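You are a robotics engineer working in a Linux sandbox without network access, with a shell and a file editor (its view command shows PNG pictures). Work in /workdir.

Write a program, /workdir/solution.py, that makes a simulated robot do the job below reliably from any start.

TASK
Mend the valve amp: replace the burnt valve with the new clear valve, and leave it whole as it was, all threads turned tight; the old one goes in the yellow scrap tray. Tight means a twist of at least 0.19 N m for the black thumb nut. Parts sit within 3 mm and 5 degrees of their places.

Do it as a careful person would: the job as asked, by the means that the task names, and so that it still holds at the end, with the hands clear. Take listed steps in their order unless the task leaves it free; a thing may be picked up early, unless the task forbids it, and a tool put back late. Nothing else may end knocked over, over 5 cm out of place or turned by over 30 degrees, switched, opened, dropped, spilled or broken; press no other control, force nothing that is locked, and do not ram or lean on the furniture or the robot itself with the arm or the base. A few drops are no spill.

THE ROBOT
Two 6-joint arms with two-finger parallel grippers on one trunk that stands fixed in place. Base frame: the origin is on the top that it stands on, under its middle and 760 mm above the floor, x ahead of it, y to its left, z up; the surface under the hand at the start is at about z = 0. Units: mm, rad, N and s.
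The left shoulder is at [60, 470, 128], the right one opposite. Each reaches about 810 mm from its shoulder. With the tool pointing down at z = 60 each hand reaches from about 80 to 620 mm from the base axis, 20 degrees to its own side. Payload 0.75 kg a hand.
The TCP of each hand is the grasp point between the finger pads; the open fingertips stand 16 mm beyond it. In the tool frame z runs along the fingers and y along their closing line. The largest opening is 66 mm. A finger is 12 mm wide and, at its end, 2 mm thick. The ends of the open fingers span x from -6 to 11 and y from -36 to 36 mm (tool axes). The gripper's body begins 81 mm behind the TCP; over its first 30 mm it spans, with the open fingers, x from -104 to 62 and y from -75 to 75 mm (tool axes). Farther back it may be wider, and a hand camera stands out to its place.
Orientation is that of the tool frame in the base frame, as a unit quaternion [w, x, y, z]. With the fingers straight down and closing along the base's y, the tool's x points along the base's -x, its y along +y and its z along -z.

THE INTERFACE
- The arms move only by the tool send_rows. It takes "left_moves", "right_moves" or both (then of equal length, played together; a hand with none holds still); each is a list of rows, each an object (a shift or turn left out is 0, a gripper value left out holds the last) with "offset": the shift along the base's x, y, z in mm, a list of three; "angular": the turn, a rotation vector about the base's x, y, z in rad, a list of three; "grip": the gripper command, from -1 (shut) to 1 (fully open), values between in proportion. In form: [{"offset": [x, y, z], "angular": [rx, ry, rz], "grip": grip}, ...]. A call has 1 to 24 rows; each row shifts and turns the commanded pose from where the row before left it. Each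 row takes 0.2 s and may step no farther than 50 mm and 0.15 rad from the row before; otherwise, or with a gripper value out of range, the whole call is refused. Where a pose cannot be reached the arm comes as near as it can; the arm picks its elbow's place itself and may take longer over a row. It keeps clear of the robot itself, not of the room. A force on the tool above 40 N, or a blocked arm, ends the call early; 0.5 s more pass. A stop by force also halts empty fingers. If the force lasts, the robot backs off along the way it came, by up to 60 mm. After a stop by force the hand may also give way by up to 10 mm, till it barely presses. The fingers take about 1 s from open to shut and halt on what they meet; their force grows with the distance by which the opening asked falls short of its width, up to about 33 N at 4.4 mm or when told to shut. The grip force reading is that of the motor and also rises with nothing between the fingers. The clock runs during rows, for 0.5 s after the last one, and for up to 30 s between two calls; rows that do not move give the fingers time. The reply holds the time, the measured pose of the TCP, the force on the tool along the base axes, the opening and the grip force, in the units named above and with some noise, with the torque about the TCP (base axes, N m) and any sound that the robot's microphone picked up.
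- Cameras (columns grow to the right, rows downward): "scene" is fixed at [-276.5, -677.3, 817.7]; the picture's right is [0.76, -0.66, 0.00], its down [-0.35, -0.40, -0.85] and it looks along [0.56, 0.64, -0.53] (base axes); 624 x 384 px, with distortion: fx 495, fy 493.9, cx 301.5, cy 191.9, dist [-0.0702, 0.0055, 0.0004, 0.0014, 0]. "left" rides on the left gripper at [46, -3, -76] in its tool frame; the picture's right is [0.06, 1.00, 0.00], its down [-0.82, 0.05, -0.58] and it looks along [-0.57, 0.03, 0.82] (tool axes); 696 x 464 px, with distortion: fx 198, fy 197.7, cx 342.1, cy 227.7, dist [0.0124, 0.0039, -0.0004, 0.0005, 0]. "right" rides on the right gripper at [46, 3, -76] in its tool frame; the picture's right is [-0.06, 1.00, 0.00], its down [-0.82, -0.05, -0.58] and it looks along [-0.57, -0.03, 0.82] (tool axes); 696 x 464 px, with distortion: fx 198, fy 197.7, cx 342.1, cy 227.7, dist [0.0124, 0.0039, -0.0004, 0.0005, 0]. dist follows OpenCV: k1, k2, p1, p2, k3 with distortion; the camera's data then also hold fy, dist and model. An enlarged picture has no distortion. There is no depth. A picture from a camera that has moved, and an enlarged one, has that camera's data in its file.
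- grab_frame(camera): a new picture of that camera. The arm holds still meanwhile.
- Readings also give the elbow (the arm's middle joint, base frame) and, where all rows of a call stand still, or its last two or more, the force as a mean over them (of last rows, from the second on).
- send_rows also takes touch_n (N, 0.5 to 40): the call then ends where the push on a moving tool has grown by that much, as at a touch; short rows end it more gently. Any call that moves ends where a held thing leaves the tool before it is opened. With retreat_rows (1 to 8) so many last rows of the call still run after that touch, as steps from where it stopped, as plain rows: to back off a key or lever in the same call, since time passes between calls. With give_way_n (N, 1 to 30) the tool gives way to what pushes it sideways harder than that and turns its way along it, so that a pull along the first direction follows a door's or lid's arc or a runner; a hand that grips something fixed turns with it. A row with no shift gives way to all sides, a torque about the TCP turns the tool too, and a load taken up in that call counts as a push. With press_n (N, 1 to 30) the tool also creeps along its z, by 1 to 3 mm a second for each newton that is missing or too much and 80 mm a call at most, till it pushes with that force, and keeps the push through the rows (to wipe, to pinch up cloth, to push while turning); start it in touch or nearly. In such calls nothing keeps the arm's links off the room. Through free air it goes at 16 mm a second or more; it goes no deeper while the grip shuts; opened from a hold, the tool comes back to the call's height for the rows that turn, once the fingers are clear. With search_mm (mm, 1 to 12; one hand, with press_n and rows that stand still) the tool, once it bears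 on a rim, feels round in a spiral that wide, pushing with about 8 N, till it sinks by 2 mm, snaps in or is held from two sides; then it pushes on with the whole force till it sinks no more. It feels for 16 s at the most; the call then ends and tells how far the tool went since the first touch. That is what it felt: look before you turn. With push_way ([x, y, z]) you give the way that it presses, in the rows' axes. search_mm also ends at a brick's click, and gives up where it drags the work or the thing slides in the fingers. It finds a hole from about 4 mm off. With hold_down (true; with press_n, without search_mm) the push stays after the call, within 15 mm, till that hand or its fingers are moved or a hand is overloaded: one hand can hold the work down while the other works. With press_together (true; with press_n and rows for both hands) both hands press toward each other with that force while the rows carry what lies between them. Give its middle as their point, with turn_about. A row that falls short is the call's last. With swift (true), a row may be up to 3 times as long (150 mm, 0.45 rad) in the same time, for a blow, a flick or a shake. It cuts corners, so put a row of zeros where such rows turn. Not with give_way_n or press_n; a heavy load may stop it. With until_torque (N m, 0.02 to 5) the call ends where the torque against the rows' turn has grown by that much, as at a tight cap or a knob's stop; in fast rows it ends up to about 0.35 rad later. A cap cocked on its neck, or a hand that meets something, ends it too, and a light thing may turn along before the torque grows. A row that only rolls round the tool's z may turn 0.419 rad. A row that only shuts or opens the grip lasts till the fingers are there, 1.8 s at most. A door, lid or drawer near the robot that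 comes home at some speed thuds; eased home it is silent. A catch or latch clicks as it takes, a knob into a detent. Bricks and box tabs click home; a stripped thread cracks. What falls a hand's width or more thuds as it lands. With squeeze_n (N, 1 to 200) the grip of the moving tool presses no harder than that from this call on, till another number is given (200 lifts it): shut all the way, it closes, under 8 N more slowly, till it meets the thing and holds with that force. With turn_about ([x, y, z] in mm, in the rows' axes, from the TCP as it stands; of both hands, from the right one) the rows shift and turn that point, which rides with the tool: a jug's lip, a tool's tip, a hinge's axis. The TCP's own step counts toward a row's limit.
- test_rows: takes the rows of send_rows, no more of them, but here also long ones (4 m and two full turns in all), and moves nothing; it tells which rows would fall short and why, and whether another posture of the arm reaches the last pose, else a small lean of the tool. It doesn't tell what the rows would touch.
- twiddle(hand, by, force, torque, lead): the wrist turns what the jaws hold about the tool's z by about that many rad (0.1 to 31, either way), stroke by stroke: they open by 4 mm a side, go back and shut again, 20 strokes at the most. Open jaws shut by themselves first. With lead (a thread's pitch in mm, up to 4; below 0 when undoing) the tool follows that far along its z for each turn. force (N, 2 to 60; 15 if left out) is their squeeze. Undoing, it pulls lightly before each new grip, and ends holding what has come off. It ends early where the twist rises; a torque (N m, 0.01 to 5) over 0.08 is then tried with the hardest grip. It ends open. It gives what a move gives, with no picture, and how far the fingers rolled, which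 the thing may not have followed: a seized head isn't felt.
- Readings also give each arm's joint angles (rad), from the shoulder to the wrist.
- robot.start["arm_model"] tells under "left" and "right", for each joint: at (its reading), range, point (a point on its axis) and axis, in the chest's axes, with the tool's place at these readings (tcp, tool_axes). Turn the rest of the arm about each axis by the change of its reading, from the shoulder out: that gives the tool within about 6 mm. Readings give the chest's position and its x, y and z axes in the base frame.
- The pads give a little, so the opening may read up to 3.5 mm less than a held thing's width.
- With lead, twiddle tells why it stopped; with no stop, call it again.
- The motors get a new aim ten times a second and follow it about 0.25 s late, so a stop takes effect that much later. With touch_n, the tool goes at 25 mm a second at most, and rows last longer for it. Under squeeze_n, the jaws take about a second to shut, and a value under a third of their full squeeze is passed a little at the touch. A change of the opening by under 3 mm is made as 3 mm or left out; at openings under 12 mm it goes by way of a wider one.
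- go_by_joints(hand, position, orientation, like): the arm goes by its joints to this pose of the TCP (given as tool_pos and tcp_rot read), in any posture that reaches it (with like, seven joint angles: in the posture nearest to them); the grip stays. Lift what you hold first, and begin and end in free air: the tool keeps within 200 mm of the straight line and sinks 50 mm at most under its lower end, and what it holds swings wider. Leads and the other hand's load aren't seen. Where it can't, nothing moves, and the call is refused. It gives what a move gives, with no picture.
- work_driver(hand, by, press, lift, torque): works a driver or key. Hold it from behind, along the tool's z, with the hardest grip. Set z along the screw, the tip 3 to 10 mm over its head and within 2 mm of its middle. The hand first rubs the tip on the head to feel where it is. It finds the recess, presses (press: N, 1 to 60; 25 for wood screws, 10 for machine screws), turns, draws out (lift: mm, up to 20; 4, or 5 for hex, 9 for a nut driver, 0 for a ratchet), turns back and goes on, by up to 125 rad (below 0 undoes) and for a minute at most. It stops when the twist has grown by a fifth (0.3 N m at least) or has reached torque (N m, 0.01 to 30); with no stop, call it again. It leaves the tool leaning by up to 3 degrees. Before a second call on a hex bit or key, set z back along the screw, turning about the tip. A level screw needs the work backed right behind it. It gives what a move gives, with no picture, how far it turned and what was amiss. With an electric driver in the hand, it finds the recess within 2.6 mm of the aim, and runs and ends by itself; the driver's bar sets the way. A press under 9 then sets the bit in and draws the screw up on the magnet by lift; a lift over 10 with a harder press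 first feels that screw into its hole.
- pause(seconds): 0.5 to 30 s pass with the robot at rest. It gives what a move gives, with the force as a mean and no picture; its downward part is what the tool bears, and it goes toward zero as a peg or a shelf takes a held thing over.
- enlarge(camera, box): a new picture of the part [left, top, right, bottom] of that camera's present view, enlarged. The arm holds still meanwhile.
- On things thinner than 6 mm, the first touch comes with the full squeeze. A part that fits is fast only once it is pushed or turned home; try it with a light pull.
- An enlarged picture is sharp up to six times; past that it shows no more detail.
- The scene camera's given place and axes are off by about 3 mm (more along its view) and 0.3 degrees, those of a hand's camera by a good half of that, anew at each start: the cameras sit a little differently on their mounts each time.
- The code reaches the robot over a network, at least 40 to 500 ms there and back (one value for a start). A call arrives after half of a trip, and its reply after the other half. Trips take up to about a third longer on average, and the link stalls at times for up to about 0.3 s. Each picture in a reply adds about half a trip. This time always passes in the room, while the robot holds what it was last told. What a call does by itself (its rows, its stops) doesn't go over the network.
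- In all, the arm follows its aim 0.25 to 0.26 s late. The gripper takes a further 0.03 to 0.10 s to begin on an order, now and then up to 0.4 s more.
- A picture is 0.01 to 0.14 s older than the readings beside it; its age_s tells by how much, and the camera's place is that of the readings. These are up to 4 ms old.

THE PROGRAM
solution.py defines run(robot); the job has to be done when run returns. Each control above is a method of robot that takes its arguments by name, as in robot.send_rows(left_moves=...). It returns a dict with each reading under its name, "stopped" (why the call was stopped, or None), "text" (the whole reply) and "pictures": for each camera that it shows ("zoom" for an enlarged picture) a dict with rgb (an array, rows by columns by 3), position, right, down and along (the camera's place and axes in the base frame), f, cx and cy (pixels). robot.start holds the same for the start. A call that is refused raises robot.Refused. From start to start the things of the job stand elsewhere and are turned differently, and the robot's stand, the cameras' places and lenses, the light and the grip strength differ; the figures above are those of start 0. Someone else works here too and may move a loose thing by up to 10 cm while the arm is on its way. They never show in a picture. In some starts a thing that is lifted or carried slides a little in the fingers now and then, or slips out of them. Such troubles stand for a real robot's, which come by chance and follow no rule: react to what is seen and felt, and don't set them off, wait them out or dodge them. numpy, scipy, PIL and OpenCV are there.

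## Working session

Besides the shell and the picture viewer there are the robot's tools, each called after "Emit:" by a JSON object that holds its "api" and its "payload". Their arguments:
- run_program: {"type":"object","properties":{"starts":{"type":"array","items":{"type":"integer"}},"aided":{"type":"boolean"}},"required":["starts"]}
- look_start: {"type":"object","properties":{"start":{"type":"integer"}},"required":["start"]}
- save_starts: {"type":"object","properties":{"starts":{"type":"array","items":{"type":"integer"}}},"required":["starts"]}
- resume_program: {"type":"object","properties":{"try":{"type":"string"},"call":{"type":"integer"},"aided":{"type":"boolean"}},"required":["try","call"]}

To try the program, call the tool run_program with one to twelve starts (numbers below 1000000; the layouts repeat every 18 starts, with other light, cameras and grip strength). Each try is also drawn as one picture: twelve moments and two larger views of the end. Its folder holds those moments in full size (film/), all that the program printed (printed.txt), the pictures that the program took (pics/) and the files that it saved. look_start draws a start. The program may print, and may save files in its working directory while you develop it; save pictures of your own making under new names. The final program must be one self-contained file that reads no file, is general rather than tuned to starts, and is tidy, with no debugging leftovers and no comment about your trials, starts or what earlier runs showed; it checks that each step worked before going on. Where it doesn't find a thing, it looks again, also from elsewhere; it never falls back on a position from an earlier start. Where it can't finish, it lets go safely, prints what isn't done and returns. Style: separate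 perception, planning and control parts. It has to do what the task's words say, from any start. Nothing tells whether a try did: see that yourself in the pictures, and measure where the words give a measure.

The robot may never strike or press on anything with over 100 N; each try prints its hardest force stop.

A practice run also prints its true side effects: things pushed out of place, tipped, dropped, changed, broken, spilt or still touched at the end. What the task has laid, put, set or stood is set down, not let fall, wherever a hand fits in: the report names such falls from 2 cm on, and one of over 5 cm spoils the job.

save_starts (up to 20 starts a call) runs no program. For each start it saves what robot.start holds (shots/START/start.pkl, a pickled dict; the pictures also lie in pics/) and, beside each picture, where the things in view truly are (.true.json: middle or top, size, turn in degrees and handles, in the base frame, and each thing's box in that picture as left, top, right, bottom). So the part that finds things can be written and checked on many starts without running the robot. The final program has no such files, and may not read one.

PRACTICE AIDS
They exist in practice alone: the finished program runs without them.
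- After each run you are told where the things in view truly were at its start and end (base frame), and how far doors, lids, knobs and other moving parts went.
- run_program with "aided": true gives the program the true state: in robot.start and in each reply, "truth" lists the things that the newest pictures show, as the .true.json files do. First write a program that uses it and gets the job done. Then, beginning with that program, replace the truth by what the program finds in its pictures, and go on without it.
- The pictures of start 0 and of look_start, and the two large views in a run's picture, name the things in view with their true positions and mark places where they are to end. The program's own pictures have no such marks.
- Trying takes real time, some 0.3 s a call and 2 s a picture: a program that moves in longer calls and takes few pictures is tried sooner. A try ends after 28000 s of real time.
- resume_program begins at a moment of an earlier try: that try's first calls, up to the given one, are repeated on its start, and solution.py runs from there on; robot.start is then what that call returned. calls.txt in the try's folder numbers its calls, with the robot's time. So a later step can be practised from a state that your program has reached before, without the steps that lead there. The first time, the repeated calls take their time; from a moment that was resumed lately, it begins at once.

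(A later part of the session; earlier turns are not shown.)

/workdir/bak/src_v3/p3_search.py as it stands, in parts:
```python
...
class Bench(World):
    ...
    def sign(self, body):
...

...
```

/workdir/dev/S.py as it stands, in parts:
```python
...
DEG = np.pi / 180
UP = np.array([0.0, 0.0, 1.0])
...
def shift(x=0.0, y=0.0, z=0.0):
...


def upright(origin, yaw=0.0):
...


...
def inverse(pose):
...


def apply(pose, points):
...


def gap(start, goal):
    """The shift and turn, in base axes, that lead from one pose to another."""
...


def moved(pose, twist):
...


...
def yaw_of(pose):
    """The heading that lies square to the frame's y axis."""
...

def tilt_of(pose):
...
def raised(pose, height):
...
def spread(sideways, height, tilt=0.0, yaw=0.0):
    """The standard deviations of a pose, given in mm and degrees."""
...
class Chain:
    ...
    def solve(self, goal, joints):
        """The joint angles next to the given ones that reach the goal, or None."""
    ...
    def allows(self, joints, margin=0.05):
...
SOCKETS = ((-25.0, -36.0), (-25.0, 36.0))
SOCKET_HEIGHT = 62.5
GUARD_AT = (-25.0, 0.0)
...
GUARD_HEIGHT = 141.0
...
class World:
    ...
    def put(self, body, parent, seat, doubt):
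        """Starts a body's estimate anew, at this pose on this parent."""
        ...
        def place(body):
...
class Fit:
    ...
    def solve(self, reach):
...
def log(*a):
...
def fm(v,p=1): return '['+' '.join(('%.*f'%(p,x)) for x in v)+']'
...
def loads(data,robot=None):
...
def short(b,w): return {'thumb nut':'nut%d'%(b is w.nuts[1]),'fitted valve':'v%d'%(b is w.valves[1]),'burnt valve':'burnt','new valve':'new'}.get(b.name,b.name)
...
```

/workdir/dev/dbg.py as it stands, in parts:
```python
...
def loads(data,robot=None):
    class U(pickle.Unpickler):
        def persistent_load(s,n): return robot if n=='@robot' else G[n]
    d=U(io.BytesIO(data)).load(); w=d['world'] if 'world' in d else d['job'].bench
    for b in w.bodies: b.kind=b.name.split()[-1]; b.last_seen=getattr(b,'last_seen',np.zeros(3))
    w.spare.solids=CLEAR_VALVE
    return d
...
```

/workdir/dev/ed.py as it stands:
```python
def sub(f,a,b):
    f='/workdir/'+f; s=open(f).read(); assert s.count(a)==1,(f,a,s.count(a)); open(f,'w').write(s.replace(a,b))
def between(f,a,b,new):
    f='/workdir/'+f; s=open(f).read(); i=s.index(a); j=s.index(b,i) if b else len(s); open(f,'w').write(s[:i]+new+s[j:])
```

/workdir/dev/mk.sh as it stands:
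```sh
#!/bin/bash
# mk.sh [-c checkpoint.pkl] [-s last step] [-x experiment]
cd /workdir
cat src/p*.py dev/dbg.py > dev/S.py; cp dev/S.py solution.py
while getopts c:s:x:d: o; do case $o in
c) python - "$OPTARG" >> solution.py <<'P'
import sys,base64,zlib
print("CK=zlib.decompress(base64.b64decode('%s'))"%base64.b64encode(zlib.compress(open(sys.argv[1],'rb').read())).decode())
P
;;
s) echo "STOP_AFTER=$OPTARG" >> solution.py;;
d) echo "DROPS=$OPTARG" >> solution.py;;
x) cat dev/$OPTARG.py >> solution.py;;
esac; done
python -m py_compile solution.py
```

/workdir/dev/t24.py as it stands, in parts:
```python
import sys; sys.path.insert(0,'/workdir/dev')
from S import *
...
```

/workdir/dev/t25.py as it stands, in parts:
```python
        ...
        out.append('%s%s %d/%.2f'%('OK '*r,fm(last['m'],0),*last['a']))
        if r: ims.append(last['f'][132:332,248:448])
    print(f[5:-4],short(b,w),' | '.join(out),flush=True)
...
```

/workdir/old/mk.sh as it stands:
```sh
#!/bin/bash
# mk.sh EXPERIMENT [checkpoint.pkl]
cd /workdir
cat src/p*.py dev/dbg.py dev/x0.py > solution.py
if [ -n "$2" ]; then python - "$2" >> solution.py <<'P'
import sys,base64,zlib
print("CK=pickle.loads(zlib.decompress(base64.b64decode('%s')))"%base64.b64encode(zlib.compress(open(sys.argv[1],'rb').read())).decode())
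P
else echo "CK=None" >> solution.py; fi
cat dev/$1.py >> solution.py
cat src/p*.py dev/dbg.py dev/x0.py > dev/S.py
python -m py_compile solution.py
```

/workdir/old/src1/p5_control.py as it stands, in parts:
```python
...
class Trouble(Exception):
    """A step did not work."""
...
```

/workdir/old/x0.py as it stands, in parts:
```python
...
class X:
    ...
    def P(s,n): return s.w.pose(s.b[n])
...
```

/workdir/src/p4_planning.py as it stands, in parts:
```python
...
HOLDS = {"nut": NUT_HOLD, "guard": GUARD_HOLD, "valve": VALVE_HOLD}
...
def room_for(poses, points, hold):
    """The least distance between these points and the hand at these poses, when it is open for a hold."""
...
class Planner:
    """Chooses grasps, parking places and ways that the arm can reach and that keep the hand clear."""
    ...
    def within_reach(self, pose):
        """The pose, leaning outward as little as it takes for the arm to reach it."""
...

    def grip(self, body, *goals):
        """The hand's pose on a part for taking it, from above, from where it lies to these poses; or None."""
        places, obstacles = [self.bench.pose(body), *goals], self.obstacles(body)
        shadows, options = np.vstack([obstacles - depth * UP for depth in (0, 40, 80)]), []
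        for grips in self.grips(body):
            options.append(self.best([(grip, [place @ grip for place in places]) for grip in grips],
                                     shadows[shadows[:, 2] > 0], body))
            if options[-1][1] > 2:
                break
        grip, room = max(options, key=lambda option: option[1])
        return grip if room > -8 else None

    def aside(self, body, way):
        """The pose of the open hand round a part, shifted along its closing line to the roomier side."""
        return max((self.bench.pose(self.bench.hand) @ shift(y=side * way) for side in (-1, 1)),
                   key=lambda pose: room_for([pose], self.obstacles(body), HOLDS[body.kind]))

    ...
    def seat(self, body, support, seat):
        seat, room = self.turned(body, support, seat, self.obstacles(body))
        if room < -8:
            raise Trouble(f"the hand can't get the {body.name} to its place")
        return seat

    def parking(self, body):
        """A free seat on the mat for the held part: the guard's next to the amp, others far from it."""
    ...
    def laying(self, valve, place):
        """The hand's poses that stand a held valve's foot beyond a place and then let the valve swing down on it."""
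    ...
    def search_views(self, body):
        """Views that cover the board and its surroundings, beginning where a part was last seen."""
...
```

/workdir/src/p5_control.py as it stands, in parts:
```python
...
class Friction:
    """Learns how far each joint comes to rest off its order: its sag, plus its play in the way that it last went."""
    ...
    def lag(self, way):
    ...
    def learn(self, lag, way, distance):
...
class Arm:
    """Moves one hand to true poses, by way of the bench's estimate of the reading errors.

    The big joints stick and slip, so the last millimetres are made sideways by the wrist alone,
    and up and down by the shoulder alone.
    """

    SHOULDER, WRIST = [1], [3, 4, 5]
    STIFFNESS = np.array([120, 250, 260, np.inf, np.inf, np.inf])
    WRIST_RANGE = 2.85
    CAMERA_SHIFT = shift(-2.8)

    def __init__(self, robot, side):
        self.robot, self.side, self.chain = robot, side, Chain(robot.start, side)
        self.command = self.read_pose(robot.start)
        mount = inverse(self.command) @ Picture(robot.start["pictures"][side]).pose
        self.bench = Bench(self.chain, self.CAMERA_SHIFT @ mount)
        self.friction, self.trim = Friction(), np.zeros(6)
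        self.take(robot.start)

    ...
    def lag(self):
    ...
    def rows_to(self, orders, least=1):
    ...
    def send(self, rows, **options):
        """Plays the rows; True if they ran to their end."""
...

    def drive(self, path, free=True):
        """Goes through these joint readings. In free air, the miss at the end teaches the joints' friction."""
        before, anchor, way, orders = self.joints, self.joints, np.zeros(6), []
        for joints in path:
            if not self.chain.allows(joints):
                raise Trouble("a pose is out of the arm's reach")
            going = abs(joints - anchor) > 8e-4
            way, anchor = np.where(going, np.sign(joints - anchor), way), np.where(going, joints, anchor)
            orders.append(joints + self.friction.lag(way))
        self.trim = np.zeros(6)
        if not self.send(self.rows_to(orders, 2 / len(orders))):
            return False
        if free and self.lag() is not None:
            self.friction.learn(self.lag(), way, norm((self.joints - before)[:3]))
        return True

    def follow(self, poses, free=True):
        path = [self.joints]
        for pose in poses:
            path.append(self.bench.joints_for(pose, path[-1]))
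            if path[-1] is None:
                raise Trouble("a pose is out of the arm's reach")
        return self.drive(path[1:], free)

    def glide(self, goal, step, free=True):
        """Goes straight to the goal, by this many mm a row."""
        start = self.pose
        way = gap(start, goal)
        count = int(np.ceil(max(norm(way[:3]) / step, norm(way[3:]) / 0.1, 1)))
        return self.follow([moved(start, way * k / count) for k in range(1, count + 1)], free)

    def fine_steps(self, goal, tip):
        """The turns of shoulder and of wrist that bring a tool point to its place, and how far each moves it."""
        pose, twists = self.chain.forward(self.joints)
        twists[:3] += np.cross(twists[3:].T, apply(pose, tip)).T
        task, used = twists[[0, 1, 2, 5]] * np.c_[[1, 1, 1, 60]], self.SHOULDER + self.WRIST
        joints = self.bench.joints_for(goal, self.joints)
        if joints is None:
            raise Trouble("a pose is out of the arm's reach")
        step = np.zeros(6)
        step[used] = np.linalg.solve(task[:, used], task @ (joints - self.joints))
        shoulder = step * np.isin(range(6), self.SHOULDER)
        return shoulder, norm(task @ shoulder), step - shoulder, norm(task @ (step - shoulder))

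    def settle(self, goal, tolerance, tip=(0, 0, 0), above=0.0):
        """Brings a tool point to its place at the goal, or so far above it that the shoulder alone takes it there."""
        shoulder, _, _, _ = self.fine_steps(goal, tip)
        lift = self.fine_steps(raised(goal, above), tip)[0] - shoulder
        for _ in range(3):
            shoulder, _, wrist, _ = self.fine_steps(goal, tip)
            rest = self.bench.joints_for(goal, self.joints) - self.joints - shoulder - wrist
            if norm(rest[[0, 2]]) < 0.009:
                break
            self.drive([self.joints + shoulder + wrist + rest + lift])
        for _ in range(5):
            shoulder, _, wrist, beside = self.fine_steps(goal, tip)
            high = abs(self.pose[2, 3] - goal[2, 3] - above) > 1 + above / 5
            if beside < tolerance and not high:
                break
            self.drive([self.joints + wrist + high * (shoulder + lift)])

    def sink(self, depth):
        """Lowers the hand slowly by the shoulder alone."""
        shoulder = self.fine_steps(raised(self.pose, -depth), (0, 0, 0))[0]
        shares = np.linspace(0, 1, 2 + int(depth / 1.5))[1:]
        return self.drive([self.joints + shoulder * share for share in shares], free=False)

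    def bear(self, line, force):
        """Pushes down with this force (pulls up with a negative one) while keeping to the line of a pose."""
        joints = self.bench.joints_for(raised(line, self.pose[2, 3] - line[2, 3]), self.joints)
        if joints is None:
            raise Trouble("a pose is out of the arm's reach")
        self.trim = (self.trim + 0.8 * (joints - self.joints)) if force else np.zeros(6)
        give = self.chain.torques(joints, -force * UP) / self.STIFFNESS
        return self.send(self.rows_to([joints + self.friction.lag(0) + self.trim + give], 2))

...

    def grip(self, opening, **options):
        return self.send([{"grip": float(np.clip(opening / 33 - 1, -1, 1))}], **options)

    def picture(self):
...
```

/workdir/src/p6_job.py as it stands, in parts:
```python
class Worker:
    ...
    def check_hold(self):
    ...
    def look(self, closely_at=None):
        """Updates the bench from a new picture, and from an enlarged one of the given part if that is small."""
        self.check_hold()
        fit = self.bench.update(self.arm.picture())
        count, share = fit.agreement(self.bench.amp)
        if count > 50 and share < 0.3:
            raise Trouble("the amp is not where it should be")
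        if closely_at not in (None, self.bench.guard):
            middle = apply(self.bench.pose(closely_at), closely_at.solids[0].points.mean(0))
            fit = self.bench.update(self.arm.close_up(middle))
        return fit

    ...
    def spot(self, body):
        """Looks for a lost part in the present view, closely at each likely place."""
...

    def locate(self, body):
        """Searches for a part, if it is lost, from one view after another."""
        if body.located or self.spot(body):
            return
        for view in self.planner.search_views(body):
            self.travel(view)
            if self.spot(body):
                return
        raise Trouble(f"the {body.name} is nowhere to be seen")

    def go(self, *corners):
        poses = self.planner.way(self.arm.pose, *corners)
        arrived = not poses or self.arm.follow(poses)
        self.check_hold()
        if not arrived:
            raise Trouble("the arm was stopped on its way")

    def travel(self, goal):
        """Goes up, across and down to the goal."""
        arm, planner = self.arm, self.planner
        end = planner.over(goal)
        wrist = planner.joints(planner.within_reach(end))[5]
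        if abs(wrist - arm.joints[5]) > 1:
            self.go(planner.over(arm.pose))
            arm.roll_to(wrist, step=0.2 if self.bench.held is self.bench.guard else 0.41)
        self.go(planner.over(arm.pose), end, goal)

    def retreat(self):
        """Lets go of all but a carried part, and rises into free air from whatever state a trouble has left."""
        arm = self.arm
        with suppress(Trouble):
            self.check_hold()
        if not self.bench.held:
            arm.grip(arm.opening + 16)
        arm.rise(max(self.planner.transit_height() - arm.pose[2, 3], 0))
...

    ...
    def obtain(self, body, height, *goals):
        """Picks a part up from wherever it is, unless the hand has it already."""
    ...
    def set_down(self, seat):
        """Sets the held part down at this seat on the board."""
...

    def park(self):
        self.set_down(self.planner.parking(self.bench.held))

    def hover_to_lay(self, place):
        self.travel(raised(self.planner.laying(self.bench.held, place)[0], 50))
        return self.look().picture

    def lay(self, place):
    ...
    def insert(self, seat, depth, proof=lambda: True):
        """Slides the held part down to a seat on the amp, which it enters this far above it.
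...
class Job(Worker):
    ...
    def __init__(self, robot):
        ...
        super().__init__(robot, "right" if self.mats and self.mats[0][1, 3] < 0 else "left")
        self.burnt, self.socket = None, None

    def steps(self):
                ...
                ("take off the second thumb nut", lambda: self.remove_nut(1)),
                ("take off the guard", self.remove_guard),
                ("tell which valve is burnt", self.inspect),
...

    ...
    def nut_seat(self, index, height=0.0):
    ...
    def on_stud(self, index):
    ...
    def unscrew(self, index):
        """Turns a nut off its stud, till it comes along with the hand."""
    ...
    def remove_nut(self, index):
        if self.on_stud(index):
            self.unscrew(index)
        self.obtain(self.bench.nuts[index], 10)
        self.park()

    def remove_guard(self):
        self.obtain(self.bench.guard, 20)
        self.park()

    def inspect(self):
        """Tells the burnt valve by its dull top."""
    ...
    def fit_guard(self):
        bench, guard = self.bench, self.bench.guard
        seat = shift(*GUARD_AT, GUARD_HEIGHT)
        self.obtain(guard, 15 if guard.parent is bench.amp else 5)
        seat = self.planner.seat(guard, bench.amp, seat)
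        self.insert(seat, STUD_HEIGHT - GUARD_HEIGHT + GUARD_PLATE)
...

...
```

```bash
cd /workdir && python - <<'E'
import re,glob,numpy as np
from collections import defaultdict
R=defaultdict(list); F=defaultdict(list); L=defaultdict(list)
for f in glob.glob('runs/03[369]_*/log.txt')+glob.glob('runs/044_*/log.txt'):
    step=None; last=None
    for l in open(f):
        if l.startswith('== STEP'): step=int(l.split()[2])
        if l.startswith('- ') and 'travel' not in l: last=l.split()[1]; done=False
        if 'settled' in l:
            v=np.array(re.search(r'\[(.*?)\]',l)[1].split(),float); R[last].append((np.hypot(*v[:2]),v[2],np.linalg.norm(v[3:]))); done=True
        m=re.search(r' F \[(.*?)\]',l)
        if m and last=='reach' and not done: F[step].append(np.array(m[1].split(),float))
        m=re.search(r' lag \[(.*?)\]',l)
        if m and last=='reach' and not done: L[0].append(np.array(m[1].split(),float))
for s in R:
    r=np.array(R[s]); print(s,len(r),*[np.percentile(r[:,i],[0,1,50,99,100]).round(1) for i in range(3)])
for s in F: r=np.array(F[s]); print(s,np.percentile(r[:,2],[0,1,50,99,100]).round(1))
print(np.percentile(L[0],[0,1,50,99,100],axis=0).round())
E
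sed -n '/^#121/,/^#132/p' runs/047_start103/log.txt | grep -v look | cut -c1-110 | paste - - | head -8
```

```text
reach 161 [0.  0.1 0.4 1.8 2.2] [-2.  -1.3  0.2  1.   1.2] [0.  0.1 0.4 1.  1.1]
regrip 584 [0.  0.1 0.5 0.9 1.5] [-1.  -1.  -0.   0.9  1.2] [0.  0.  0.4 1.  1.1]
insert 106 [0.  0.1 0.6 1.9 2.2] [-6.9 -6.6 -4.3 -2.3 -1.2] [0.1 0.1 0.6 1.5 1.5]
spot 1 [0.3 0.3 0.3 0.3 0.3] [-0.7 -0.7 -0.7 -0.7 -0.7] [0.4 0.4 0.4 0.4 0.4]
1 [-2.8 -2.5  0.5  2.6  3.2]
2 [-3.1 -2.7 -0.5  3.1  3.1]
3 [-2.3 -1.6  1.4  2.8  3. ]
5 [-2.5 -2.1  1.   2.5  2.8]
7 [-3.  -2.7  0.6  2.4  5.1]
8 [-3.  -2.9  1.4  2.9  5.9]
9 [-4.2 -3.2  1.   2.6  2.8]
10 [-3.3 -3.   1.5  2.7  2.9]
[[-18. -57. -31. -11. -25. -22.]
 [-13. -41. -24.  -7. -17. -16.]
 [  1.  -7.  -6.   0.  -2.   0.]
 [ 13.  10.  15.   7.   9.  22.]
 [ 24.  18.  33.  11.  16.  31.]]
#121 2r [12.1 17.2 -21.6] 0.00 t 163.2 p [244.9 10.3 62.7] J6 -2.269 F [4.8 -16.3 13.4] T [0.49 -0.25 -0.34] o	      lag [-27 9 10 -22 12 -4]
#122 3r [-3.0 -0.9 -28.5] 0.00 t 164.4 p [245.0 9.0 59.8] J6 -2.278 F [1.4 -8.4 31.7] T [1.27 -1.12 -0.33] op 	      lag [-23 54 18 -23 -11 -8]
#124 2r [1.8 1.1 -8.6] 0.02 t 165.9 p [246.6 7.6 59.1] J6 -2.257 F [0.2 -2.6 3.4] T [0.25 -0.17 -0.12] op 39.1	      lag [0 0 0 0 0 0]
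#125 2r [7.7 13.8 -41.0] 0.00 t 166.9 p [246.9 7.5 59.0] J6 -2.257 F [3.2 -12.4 33.4] T [2.24 -1.81 -0.35] op 	      lag [-22 65 29 -19 -18 -29]
#126 2r [-0.6 0.1 -5.3] -0.00 t 168.1 p [247.0 7.2 59.1] J6 -2.258 F [1.5 -0.4 3.6] T [0.29 -0.20 -0.21] op 39	      lag [0 0 0 0 0 0]
#127 2r [8.1 12.3 -44.4] -0.00 t 169.0 p [247.1 7.2 58.9] J6 -2.258 F [-4.4 -0.9 32.2] T [1.85 -1.97 0.20] op 	      lag [-22 81 10 -17 -12 -34]
#128 2r [-0.7 0.3 -4.3] -0.00 t 170.0 p [247.2 7.3 58.8] J6 -2.257 F [-7.4 5.5 35.3] T [1.90 -2.15 0.22] op 39	      lag [-22 88 14 -13 -17 -42]
#129 2r [-0.6 -0.0 -3.6] -0.00 t 170.9 p [247.2 7.3 58.8] J6 -2.257 F [-6.7 4.9 37.0] T [2.04 -2.47 0.41] op 3	      lag [-22 97 11 -11 -18 -47]
```

```bash
cd /workdir && sed -i "s/\[132:332,248:448\]/[132:332,248:448]/" dev/t25.py && python dev/t25.py 047_start103 12 | cut -c1-200
```

```text
047_start103/L081s nut0 [248 -39 24] 56/0.38 | [206 59 73] 105/0.59 | [276 -20 24] 34/0.32 | [204 -2 23] 30/0.27
047_start103/L088s nut0 OK [252 5 24] 106/0.95
047_start103/L096s nut0 [280 -33 24] 84/0.39 | [217 66 74] 53/0.49 | [221 4 23] 36/0.33 | [211 116 73] 108/0.47
047_start103/L159s nut0 [256 -13 24] 22/0.36 | [304 -4 25] 33/0.24 | [207 69 75] 52/0.46 | [163 184 1] 90/0.17
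047_start103/L189s nut0 [244 7 23] 148/0.56 | [270 -24 24] 54/0.30 | [190 24 24] 133/0.30 | [211 -10 23] 29/0.69
047_start103/L198s nut0 [193 -29 23] 52/0.42 | OK [254 18 24] 104/0.92
047_start103/L223s nut0 [257 -21 24] 35/0.37 | [196 2 24] 74/0.38 | [212 75 74] 50/0.48 | [356 -30 24] 58/0.40
```

View /tmp/m.png

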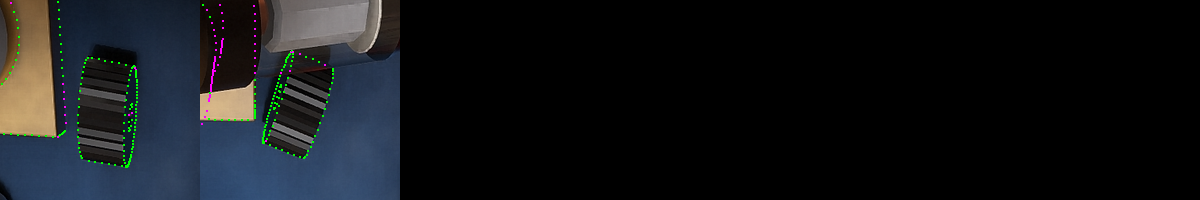

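```bash
cd /workdir && cat > /tmp/e1.py <<'E'
import sys; sys.path.insert(0,'/workdir/dev')
from ed import *
f='src/p4_planning.py'
between(f,'    def grip(self, body, *goals):','    def aside(','''    def grip(self, body, *goals):
        """The hand's pose on a part for taking it, from above, from where it lies to these poses; or None."""
        places = [raised(place, height) for place in (self.bench.pose(body), *goals)
                  for height in np.arange(0, max(110 - place[2, 3] - HOLDS[body.kind].height, 0) + 1, 20)]
        obstacles, options = self.obstacles(body), []
        for grips in self.grips(body):
            options.append(self.best([(grip, [place @ grip for place in places]) for grip in grips], obstacles, body))
            if options[-1][1] > 2.5:
                break
        grip, room = max(options, key=lambda option: option[1])
        return grip if room > 0 else None

''')
sub(f,'''        if room < -8:
            raise Trouble(f"the hand can't get the''','''        if room < 0:
            raise Trouble(f"the hand can't get the''')
sub(f,'''        return max((self.bench.pose(self.bench.hand) @ shift(y=side * way) for side in (-1, 1)),
                   key=lambda pose: room_for([pose], self.obstacles(body), HOLDS[body.kind]))''','''        return max((self.within_reach(self.bench.pose(self.bench.hand) @ shift(y=side * way)) for side in (-1, 1)),
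                   key=lambda pose: room_for([pose], self.obstacles(body), HOLDS[body.kind]))''')
f='src/p5_control.py'
between(f,'    def drive(','    def fine_steps','''    def drive(self, path, free=True):
        """Goes through these joint readings. A free move must meet nothing; its miss teaches the joints' friction."""
        before, anchor, way, orders = self.joints, self.joints, np.zeros(6), []
        for joints in path:
            if not self.chain.allows(joints):
                raise Trouble("a pose is out of the arm's reach")
            going = abs(joints - anchor) > 8e-4
            way, anchor = np.where(going, np.sign(joints - anchor), way), np.where(going, joints, anchor)
            orders.append(joints + self.friction.lag(way))
        self.trim = np.zeros(6)
        arrived = self.send(self.rows_to(orders, 2 / len(orders)))
        if free and (not arrived or self.push > self.CONTACT):
            raise Trouble("the hand has met something on its way")
        if free and self.lag() is not None:
            self.friction.learn(self.lag(), way, norm((self.joints - before)[:3]))

    def joints_for(self, pose, near=None):
        joints = self.bench.joints_for(pose, self.joints if near is None else near)
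        if joints is None:
            raise Trouble("a pose is out of the arm's reach")
        return joints

    def follow(self, poses, free=True):
        path = [self.joints]
        for pose in poses:
            path.append(self.joints_for(pose, path[-1]))
        self.drive(path[1:], free)

    def glide(self, goal, step, free=True):
        """Goes straight to the goal, by this many mm a row."""
        start = self.pose
        way = gap(start, goal)
        count = int(np.ceil(max(norm(way[:3]) / step, norm(way[3:]) / 0.1, 1)))
        self.follow([moved(start, way * k / count) for k in range(1, count + 1)], free)

''')
sub(f,'''        joints = self.bench.joints_for(goal, self.joints)
        if joints is None:
            raise Trouble("a pose is out of the arm's reach")
        step = np.zeros(6)
        step[used] = np.linalg.solve(task[:, used], task @ (joints - self.joints))''','''        step = np.zeros(6)
        step[used] = np.linalg.solve(task[:, used], task @ (self.joints_for(goal) - self.joints))''')
sub(f,'rest = self.bench.joints_for(goal, self.joints) -','rest = self.joints_for(goal) -')
sub(f,'''        joints = self.bench.joints_for(raised(line, self.pose[2, 3] - line[2, 3]), self.joints)
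        if joints is None:
            raise Trouble("a pose is out of the arm's reach")
''','''        joints = self.joints_for(raised(line, self.pose[2, 3] - line[2, 3]))
''')
sub(f,'return self.drive([self.joints + shoulder * share','self.drive([self.joints + shoulder * share')
sub(f,'''    WRIST_RANGE = 2.85
''','''    WRIST_RANGE = 2.85
    CONTACT = 18.0
''')
sub(f,'self.friction, self.trim = Friction(), np.zeros(6)','self.friction, self.trim, self.shut = Friction(), np.zeros(6), False')
sub(f,'''    def grip(self, opening, **options):
''','''    def grip(self, opening, **options):
        self.shut = opening == 0
''')
f='src/p6_job.py'
between(f,'    def go(self','    def travel','''    def go(self, *corners):
        self.arm.follow(self.planner.way(self.arm.pose, *corners))
        self.check_hold()

''')
sub(f,'''        if not self.bench.held:
            arm.grip(arm.opening + 16)''','''        if arm.shut and not self.bench.held:
            arm.grip(arm.opening + 16)''')
sub(f,'''        if self.on_stud(index):
            self.unscrew(index)
        self.obtain(self.bench.nuts[index], 10)
        self.park()
''','''        """Takes a nut off and parks it. One that falls out of sight or reach is left till the amp is open."""
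        nut = self.bench.nuts[index]
        found = self.search(nut)
        if found and self.on_stud(index):
            self.unscrew(index)
        if nut is self.bench.held or found and self.planner.grip(nut) is not None:
            self.put_aside(nut, 10)
        else:
            self.strays.append(nut)

    def gather_nuts(self):
        while self.strays:
            self.put_aside(self.strays[-1], 10)
            self.strays.pop()
''')
sub(f,'''    def remove_guard(self):
        self.obtain(self.bench.guard, 20)
        self.park()

''','')
sub(f,'''("take off the guard", self.remove_guard)''','''("take off the guard", lambda: self.put_aside(self.bench.guard, 20))''')
sub(f,'''    def park(self):
        self.set_down(self.planner.parking(self.bench.held))
''','''    def park(self):
        self.set_down(self.planner.parking(self.bench.held))

    def put_aside(self, body, height):
        self.obtain(body, height)
        self.park()
''')
sub(f,'''        seat = shift(*GUARD_AT, GUARD_HEIGHT)
''','''        seat = shift(*GUARD_AT, GUARD_HEIGHT)
        self.gather_nuts()
''')
sub(f,'self.burnt, self.socket = None, None','self.burnt, self.socket, self.strays = None, None, []')
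between(f,'    def locate(self, body):','    def go(self','''    def search(self, body):
        """Looks for a part, if it is lost, from one view after another. True once its place is known."""
        if body.located or self.spot(body):
            return True
        for view in self.planner.search_views(body):
            self.travel(view)
            if self.spot(body):
                return True
        return False

    def locate(self, body):
        if not self.search(body):
            raise Trouble(f"the {body.name} is nowhere to be seen")

''')
sub(f,'''            middle = apply(self.bench.pose(closely_at), closely_at.solids[0].points.mean(0))
''','''            middle = apply(self.bench.pose(closely_at), closely_at.solids[0].points.mean(0))
''')
E
python /tmp/e1.py; bash dev/mk.sh; cat > dev/t29.py <<'E'
import sys,glob; sys.path.insert(0,'dev'); from S import *
# main-flow plans under shifts of the amp / board
best=Planner.best; rooms=[]
def b(s,*a): r=best(s,*a); rooms.append(r[1]); return r
Planner.best=b
def flow(da,db=(0,0,0)):
    job=loads(open('runs/044_start203/ck005.pkl','rb').read())['job']; w=job.bench; P=job.planner; out=[]
    w.amp.seat=upright((*da[:2],0),da[2]*DEG)@w.amp.seat; w.board.seat=shift(*db[:2])@w.board.seat@upright((0,0,0),db[2]*DEG)
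    def take(body,*goals):
        rooms.clear(); g=P.grip(body,*goals); assert g is not None,('no grip',body.name,rooms)
        out.append('%s r%.0f y%.0f%s'%(short(body,w),max(rooms),yaw_of(g)/DEG,' LEAN'*(tilt_of(g)>.1))); w.put(body,w.hand,inverse(g),spread(0,0))
    def park(body):
        s=P.parking(body); out.append(fm(s[:2,3],0)); w.put(body,w.board,s,spread(0,0))
    def seat(body,s):
        s=P.seat(body,w.amp,s); out.append('s%.0f'%rooms[-1]); w.put(body,w.amp,s,spread(0,0))
    t=time.time()
    try:
        for body in(*w.nuts,w.guard): take(body); park(body)
        v=w.valves[0]; take(v); p=P.laying(v,apply(w.pose(w.tray),4*UP)); out.append('lay %.0f/%.0f'%(tilt_of(p[0])/DEG,yaw_of(p[0])/DEG)); w.put(v,None,np.eye(4),spread(0,0)); v.located=False
        s=shift(*SOCKETS[0],SOCKET_HEIGHT); take(w.spare,w.pose(w.amp)@s); w.put(w.spare,w.amp,s,spread(0,0))
        take(w.guard); seat(w.guard,shift(*GUARD_AT,GUARD_HEIGHT))
        for i in(0,1): take(w.nuts[i]); seat(w.nuts[i],job.nut_seat(i,6))
    except (Trouble,AssertionError) as e: out.append('FAIL %s'%e)
    print(da,db,' '.join(out),'%.0fs'%(time.time()-t),flush=True)
for da in[(0,0,0),(30,-4,-2),(-50,0,10),(0,100,0),(0,60,15),(30,40,-15),(0,-35,0),(-100,0,0),(-70,70,0),(-70,-30,0)]: flow(da)
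for db in[(-100,0,0),(0,-60,0),(0,100,0),(-50,50,10),(20,-40,-5)]: flow((0,0,0),db)
E
python dev/t29.py
```

```text
Traceback (most recent call last):
  File "/workdir/dev/t29.py", line 25, in <module>
    for da in[(0,0,0),(30,-4,-2),(-50,0,10),(0,100,0),(0,60,15),(30,40,-15),(0,-35,0),(-100,0,0),(-70,70,0),(-70,-30,0)]: flow(da)
                                                                                                                          ~~~~^^^^
  File "/workdir/dev/t29.py", line 18, in flow
    for body in(*w.nuts,w.guard): take(body); park(body)
                                  ~~~~^^^^^^
  File "/workdir/dev/t29.py", line 11, in take
    out.append('%s r%.0f y%.0f%s'%(short(body,w),max(rooms),yaw_of(g)/DEG,' LEAN'*(tilt_of(g)>.1))); w.put(body,w.hand,inverse(g),spread(0,0))
                                                                          ~~~~~~~^^~~~~~~~~~~~~~~
TypeError: can't multiply sequence by non-int of type 'numpy.bool'
```

```bash
cd /workdir && sed -i "s/' LEAN'\*(tilt_of(g)>.1)/' LEAN'*int(tilt_of(g)>.1)/" dev/t29.py; sed -i "s/^    w.spare.solids=CLEAR_VALVE/    w.spare.solids=CLEAR_VALVE\n    if 'job' in d: d['job'].__dict__.setdefault('strays',[]); d['job'].arm.__dict__.setdefault('shut',False)/" dev/dbg.py; bash dev/mk.sh; python dev/t29.py
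```

```text
(0, 0, 0) (0, 0, 0) nut0 r5 y-60 [-45 270] nut1 r5 y-45 [-5 270] guard r12 y-90 [0 190] v0 r12 y-60 lay 20/-97 new r12 y-60 guard r12 y-90 s12 nut0 r12 y-60 s11 nut1 r12 y-45 s11 1s
(30, -4, -2) (0, 0, 0) nut0 r5 y-60 [-45 270] nut1 r5 y-45 [-5 270] guard r12 y-90 [0 185] v0 r12 y-60 lay 20/-97 new r12 y-60 guard r12 y-90 s12 nut0 r12 y-60 s11 nut1 r12 y-45 s11 1s
(-50, 0, 10) (0, 0, 0) nut0 r5 y-75 [-45 270] nut1 r5 y-75 [-5 270] guard r12 y-90 [0 200] v0 r12 y-75 lay 20/-97 new r12 y-75 guard r12 y-90 s12 nut0 r12 y-75 s11 nut1 r12 y-75 s11 1s
(0, 100, 0) (0, 0, 0) nut0 r5 y-60 [25 -150] nut1 r5 y-30 [-60 -120] guard r12 y-90 [0 -75] v0 r12 y-60 lay 20/-97 new r12 y-60 guard r4 y-90 s12 nut0 r12 y-60 s11 nut1 r12 y-30 s11 3s
(0, 60, 15) (0, 0, 0) nut0 r5 y-75 [-45 270] nut1 r5 y-60 [-5 270] guard r12 y-90 [0 -120] v0 r12 y-75 lay 20/-97 new r12 y-75 guard r1 y-90 s12 nut0 r12 y-75 s11 nut1 r12 y-60 s11 3s
(30, 40, -15) (0, 0, 0) nut0 r5 y-45 [-45 270] nut1 r5 y-15 [-5 270] guard r12 y-90 FAIL there is no free place for the guard 3s
(0, -35, 0) (0, 0, 0) nut0 r5 y-60 [-45 270] nut1 r5 y-45 [-5 270] guard r12 y-90 [0 155] v0 r12 y-60 lay 20/-52 new r11 y-75 guard r12 y-90 s12 nut0 r12 y-60 s11 nut1 r12 y-45 s11 1s
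(-100, 0, 0) (0, 0, 0) nut0 r5 y-75 [-45 270] nut1 r5 y-60 [-5 270] guard r12 y-90 [0 190] v0 r12 y-75 lay 20/-97 new r12 y-75 guard r12 y-90 s12 nut0 r12 y-75 s11 nut1 r12 y-60 s11 1s
(-70, 70, 0) (0, 0, 0) nut0 r5 y-75 [-45 270] nut1 r5 y-45 [-5 270] guard r12 y-90 [0 -110] v0 r12 y-60 lay 20/-97 new r12 y-75 guard r10 y-90 s12 nut0 r12 y-75 s11 nut1 r12 y-45 s11 3s
(-70, -30, 0) (0, 0, 0) nut0 r5 y-75 [-45 270] nut1 r5 y-60 [-5 270] guard r12 y-90 [0 160] v0 r12 y-75 lay 20/-97 new r12 y-75 guard r12 y-90 s12 nut0 r12 y-75 s11 nut1 r12 y-60 s11 1s
(0, 0, 0) (-100, 0, 0) nut0 r5 y-75 [50 255] nut1 r5 y-60 [-60 -270] guard r12 y-90 [0 175] v0 r12 y-75 lay 20/-91 new r12 y-75 guard r0 y-90 s12 nut0 r12 y-75 s11 nut1 r12 y-90 LEAN s10 1s
(0, 0, 0) (0, -60, 0) nut0 r5 y-60 [-60 270] nut1 r5 y-60 [-20 270] guard r12 y-90 [0 190] v0 r12 y-60 lay 40/-114 FAIL ('no grip', 'new valve', [-inf]) 0s
(0, 0, 0) (0, 100, 0) nut0 r5 y-60 [-45 270] nut1 r5 y-30 [-5 270] guard r12 y-90 [0 190] v0 r12 y-60 lay 20/-92 new r12 y-60 guard r12 y-90 s12 nut0 r12 y-60 s11 nut1 r12 y-30 s11 0s
(0, 0, 0) (-50, 50, 10) nut0 r5 y-75 [-60 -270] nut1 r5 y-60 [55 225] guard r12 y-90 FAIL there is no free place for the guard 0s
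(0, 0, 0) (20, -40, -5) nut0 r5 y-60 [-60 270] nut1 r5 y-45 [-20 270] guard r12 y-90 [0 190] v0 r12 y-60 lay 30/-98 new r12 y-60 guard r12 y-90 s12 nut0 r12 y-60 s11 nut1 r12 y-45 s11 1s
```

```bash
cd /workdir && ls && ls src dev bak && wc -l src/*.py && cat dev/mk.sh
```

```text
__pycache__
bak
dev
old
pics
runs
shots
solution.py
src
start0
v
bak:
src_v1
src_v2
src_v3
src_v4
v1.py

dev:
S.py
dbg.py
ed.py
l2.sh
l3.sh
lg.sh
mk.sh
mont.py
pc.py
plot.py
shares.py
slides.py
t1.py
t10.py
t11.py
t12.py
t13.py
t14.py
t15.py
t16.py
t17.py
t18.py
t19.py
t2.py
t20.py
t21.py
t22.py
t23.py
t24.py
t25.py
t26.py
t27.py
t28.py
t29.py
t3.py
t4.py
t5.py
t6.py
t7.py
t8.py
t9.py
tslides.py
v.py
x1.py
x2.py

src:
p1_geometry.py
p2_parts.py
p3_perception.py
p3_search.py
p4_planning.py
p5_control.py
p6_job.py
  166 src/p1_geometry.py
  109 src/p2_parts.py
  362 src/p3_perception.py
  337 src/p3_search.py
  259 src/p4_planning.py
  227 src/p5_control.py
  546 src/p6_job.py
 2006 total
#!/bin/bash
# mk.sh [-c checkpoint.pkl] [-s last step] [-x experiment]
cd /workdir
cat src/p*.py dev/dbg.py > dev/S.py; cp dev/S.py solution.py
while getopts c:s:x:d: o; do case $o in
c) python - "$OPTARG" >> solution.py <<'P'
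import sys,base64,zlib
print("CK=zlib.decompress(base64.b64decode('%s'))"%base64.b64encode(zlib.compress(open(sys.argv[1],'rb').read())).decode())
P
;;
s) echo "STOP_AFTER=$OPTARG" >> solution.py;;
d) echo "DROPS=$OPTARG" >> solution.py;;
x) cat dev/$OPTARG.py >> solution.py;;
esac; done
python -m py_compile solution.py
```

```bash
cd /workdir && cat src/p1_geometry.py src/p2_parts.py
```

```text
"""Mend the valve amp: guard off, burnt valve to the scrap tray, new valve in, guard and nuts back.

Units are mm, rad, N and s. Poses are 4 x 4 matrices, twists are (shift, turn) six-vectors.
"""
from contextlib import suppress

import cv2
import numpy as np
from numpy.linalg import norm
from scipy.ndimage import gaussian_filter1d
from scipy.spatial import ConvexHull, cKDTree
from scipy.spatial.transform import Rotation

DEG = np.pi / 180
UP = np.array([0.0, 0.0, 1.0])


class Trouble(Exception):
    """A step did not work."""


# ======================================================================================
# Geometry
# ======================================================================================

def rot(vector):
    return cv2.Rodrigues(np.array(vector, float))[0]


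def rotvec(matrix):
    return Rotation.from_matrix(matrix).as_rotvec()


def frame(rotation=None, origin=(0, 0, 0)):
    pose = np.eye(4)
    pose[:3, 3] = origin
    if rotation is not None:
        pose[:3, :3] = rotation
    return pose


def quaternion_frame(quaternion, origin):
    return frame(Rotation.from_quat(np.roll(quaternion, -1)).as_matrix(), origin)


def quaternion_of(pose):
    return np.roll(Rotation.from_matrix(pose[:3, :3]).as_quat(), 1)


def axes_frame(axes, origin):
    return frame(Rotation.from_matrix(np.array(axes, float).T).as_matrix(), origin)


def shift(x=0.0, y=0.0, z=0.0):
    return frame(None, (x, y, z))


def upright(origin, yaw=0.0):
    return frame(rot((0, 0, yaw)), origin)


def small(twist):
    return frame(rot(twist[3:]), twist[:3])


def inverse(pose):
    return frame(pose[:3, :3].T, -pose[:3, :3].T @ pose[:3, 3])


def apply(pose, points):
    return np.asarray(points, float) @ pose[:3, :3].T + pose[:3, 3]


def gap(start, goal):
    """The shift and turn, in base axes, that lead from one pose to another."""
    return np.r_[goal[:3, 3] - start[:3, 3], rotvec(goal[:3, :3] @ start[:3, :3].T)]


def moved(pose, twist):
    return frame(rot(twist[3:]) @ pose[:3, :3], pose[:3, 3] + twist[:3])


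def twist_map(pose):
    """Maps a twist in a frame's own axes to the same motion about the base's origin."""
    result = np.zeros((6, 6))
    result[:3, :3] = result[3:, 3:] = pose[:3, :3]
    result[:3, 3:] = np.cross(pose[:3, 3], pose[:3, :3].T).T
    return result


def yaw_of(pose):
    """The heading that lies square to the frame's y axis."""
    return np.arctan2(-pose[0, 1], pose[1, 1])


def tilt_of(pose):
    return np.arccos(min(abs(pose[2, 2]), 1.0))


def raised(pose, height):
    return shift(z=height) @ pose


def heading_way(yaw):
    return np.array([np.cos(yaw), np.sin(yaw), 0.0])


def spread(sideways, height, tilt=0.0, yaw=0.0):
    """The standard deviations of a pose, given in mm and degrees."""
    return np.array([sideways, sideways, height, tilt * DEG, tilt * DEG, yaw * DEG])


def wrap(angle, period=2 * np.pi):
    return (angle + period / 2) % period - period / 2


def pointing_down(point, yaw, lean=0.0):
    """A tool pose with the camera behind the fingers, which lean forward along the heading."""
    return frame(rot((0, 0, yaw)) @ rot((0, np.pi - lean, 0)), point)


class Chain:
    """The kinematics of one arm, from the robot's own description of it."""

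    def __init__(self, start, side):
        model = start["arm_model"][side]
        chest = axes_frame(start["chest axes"], start["chest position"])
        self.live = [i for i, axis in enumerate(model["axis"]) if norm(axis) > 0.5]
        self.zero = np.array(model["at"])[self.live]
        self.limits = np.array(model["range"])[self.live]
        self.points = apply(chest, np.array(model["point"])[self.live])
        axes = np.array(model["axis"])[self.live] @ chest[:3, :3].T
        self.axes = axes / norm(axes, axis=1, keepdims=True)
        self.tool = chest @ axes_frame(model["tool_axes"], model["tcp"])
        self.shoulder = self.points[1]

    def forward(self, joints):
        """The tool's pose, and each joint's twist about the base's origin as a column."""
        pose, axes, points = np.eye(4), [], []
        for axis, point, angle in zip(self.axes, self.points, joints - self.zero):
            axes.append(pose[:3, :3] @ axis)
            points.append(apply(pose, point))
            turn = rot(axis * angle)
            pose = pose @ frame(turn, point - turn @ point)
        return pose @ self.tool, np.hstack([np.cross(points, axes), axes]).T

    def solve(self, goal, joints):
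        """The joint angles next to the given ones that reach the goal, or None."""
        for _ in range(25):
            pose, twists = self.forward(joints)
            error = gap(pose, goal)
            if norm(error[:3]) < 0.01 and norm(error[3:]) < 5e-5:
                return joints
            twists[:3] += np.cross(twists[3:].T, pose[:3, 3]).T
            step = np.linalg.lstsq(twists, error, rcond=None)[0]
            joints = joints + step * min(1.0, 0.4 / norm(step))
        return None

    def torques(self, joints, force):
        """The joint torques (N m) with which the tool exerts this force."""
        pose, twists = self.forward(joints)
        return (twists[:3].T + np.cross(twists[3:].T, pose[:3, 3])) @ force / 1000

    def allows(self, joints, margin=0.05):
        return joints is not None and bool(np.all((joints > self.limits[:, 0] + margin)
                                                  & (joints < self.limits[:, 1] - margin)))


# ======================================================================================
# The parts: their shapes, each in its own frame with z up
# ======================================================================================

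class Solid:
    """A convex piece of a part, or a flat marking on it.

    The cue says how its outline stands out in a picture (None: it only hides other things);
    clear is how far from that outline, in mm, no other edge can be taken for it.
    Only an opaque solid hides what lies behind it.
    """

    def __init__(self, points, cue=None, clear=0.0, opaque=True):
        self.points, self.cue, self.clear, self.opaque = np.array(points, float), cue, clear, opaque
        self.planes, self.skin = None, self.points
        if np.ptp(self.points[:, 2]) > 0:
            hull = ConvexHull(self.points)
            self.planes = np.unique(hull.equations.round(5), axis=0)
            steps = np.ceil(np.ptp(self.points, axis=0).max() / 5)
            mixes = [(a, b, steps - a - b) for a in np.arange(steps + 1) for b in np.arange(steps + 1 - a)]
            skin = (np.array(mixes) / steps @ self.points[hull.simplices]).reshape(-1, 3)
            self.skin = skin[np.unique(np.round(skin / 5), axis=0, return_index=True)[1]]


def box(half_x, half_y, heights, at=(0, 0), radius=0.0):
    """The corners of a box whose upright edges may be rounded."""
    angles = np.radians([a + b for a in (0, 90, 180, 270) for b in (1, 30, 60, 89)])
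    ways = np.column_stack([np.cos(angles), np.sin(angles)])
    rim = at + np.sign(ways) * (half_x - radius, half_y - radius) + radius * ways
    return [(x, y, z) for x, y in np.unique(rim, axis=0) for z in heights]


def soft_box(half_x, half_y, heights, at, radius):
    """The corners of a box whose upright and upper edges are rounded."""
    points = box(half_x, half_y, heights[:1], at, radius)
    for angle in np.radians([0, 30, 60, 90]):
        inset = radius * (1 - np.cos(angle))
        points += box(half_x - inset, half_y - inset, [heights[1] - radius * (1 - np.sin(angle))], at, radius - inset)
    return points


def lathe(profile, at=(0, 0)):
    angles = np.arange(32) * np.pi / 16
    return [(at[0] + r * np.cos(a), at[1] + r * np.sin(a), z) for r, z in profile for a in angles]


def cylinder(radius, heights, at=(0, 0)):
    return lathe([(radius, z) for z in heights], at)


MAT_HALF = (95.4, 295.1)
MAT_HEIGHT = 11.0
BLOCK_AT = (-44.8, -185.0)
BLOCK_HEIGHT = 14.1
CHASSIS_HALF = (69.95, 114.75)
CHASSIS_HEIGHT = 50.3
STUDS = ((-25.0, -92.0), (-25.0, 92.0))
STUD_HEIGHT = 153.0
SOCKETS = ((-25.0, -36.0), (-25.0, 36.0))
SOCKET_HEIGHT = 62.5
GUARD_AT = (-25.0, 0.0)
GUARD_HALF = (23.9, 105.85)
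GUARD_HEIGHT = 141.0
GUARD_PLATE = 2.2
GUARD_DEPTH = 13.0
SLOT_PITCH = 9.0
NUT_RADIUS = 12.25
NUT_HEIGHT = 12.0
THREAD_LENGTH = 6.0
THREAD_PITCH = 1.0
VALVE_RADIUS = 15.8
GLASS_RADIUS = 14.45
VALVE_HEIGHT = 68.0
PIN_LENGTH = 11.5
CONTACT_LENGTH = 8.5
TRAY_HALF = (51.0, 51.0)
TRAY_FLOOR = 4.0
TRAY_HEIGHT = 20.0

BOARD = [Solid(box(*MAT_HALF, [0]), "blue", 60),
         Solid(box(23.9, 23.9, [0, BLOCK_HEIGHT], BLOCK_AT), "warm", 15)]
AMP = [Solid(soft_box(*CHASSIS_HALF, [7.7, CHASSIS_HEIGHT], (0, 0), 3), "red", 60),
       Solid(box(7, 100, [14, 34], (-77, 0))),
       *(Solid(box(20.5, 31.6, [CHASSIS_HEIGHT, 95.1], (43, y), 1), "dark", 4) for y in (-55, 55)),
       *(Solid(soft_box(25, 21.7, [CHASSIS_HEIGHT, 101], (43, y), 6)) for y in (-55, 55)),
       *(Solid(cylinder(17.1, [CHASSIS_HEIGHT, SOCKET_HEIGHT], at)) for at in SOCKETS),
       *(Solid(cylinder(17.1, [SOCKET_HEIGHT], at), "light", 4) for at in SOCKETS),
       *(Solid(cylinder(4.6, [SOCKET_HEIGHT], at), "dark", 2.5) for at in SOCKETS),
       *(Solid(cylinder(5.4, [CHASSIS_HEIGHT, GUARD_HEIGHT - 3], at), "any", 3) for at in STUDS),
       *(Solid(cylinder(3, [GUARD_HEIGHT - 3, STUD_HEIGHT - 1.5], at)) for at in STUDS),
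       *(Solid(cylinder(2.05, [STUD_HEIGHT], at), "light", 1.5) for at in STUDS)]
GUARD = [Solid(box(*GUARD_HALF, [-GUARD_PLATE, 0]), "any", 8),
         Solid(box(GUARD_HALF[0], 80, [-GUARD_DEPTH, -GUARD_PLATE])),
         *(Solid(box(15.92, 1.94, [0], (0, SLOT_PITCH * i)), "dark", 2.5) for i in range(-7, 8))]
NUT = [Solid(cylinder(NUT_RADIUS, [0, NUT_HEIGHT]), "any", 6),
       Solid(cylinder(NUT_RADIUS, [NUT_HEIGHT]), "any", 3),
       Solid(cylinder(3.2, [NUT_HEIGHT]), "dark", 3)]
BULB = [(13, 15), (GLASS_RADIUS, 17.5), (GLASS_RADIUS, 56), (12.5, 63), (3, VALVE_HEIGHT)]
VALVE = [Solid(cylinder(VALVE_RADIUS, [0, 15]), "dark", 4),
         Solid(lathe(BULB), "any", 4)]
CLEAR_VALVE = [VALVE[0],
               Solid(lathe(BULB), "any", 3, opaque=False),
               Solid(lathe([(12, 51), *BULB[2:]])),
               Solid(cylinder(8.8, [23.5, 50.5]), "any", 1.5)]
TRAY = [Solid(box(*TRAY_HALF, [0, TRAY_FLOOR])),
        *(Solid(box(2, TRAY_HALF[1], [0, TRAY_HEIGHT], (side * (TRAY_HALF[0] - 2), 0))) for side in (-1, 1)),
        *(Solid(box(TRAY_HALF[0], 2, [0, TRAY_HEIGHT], (0, side * (TRAY_HALF[1] - 2)))) for side in (-1, 1))]
```

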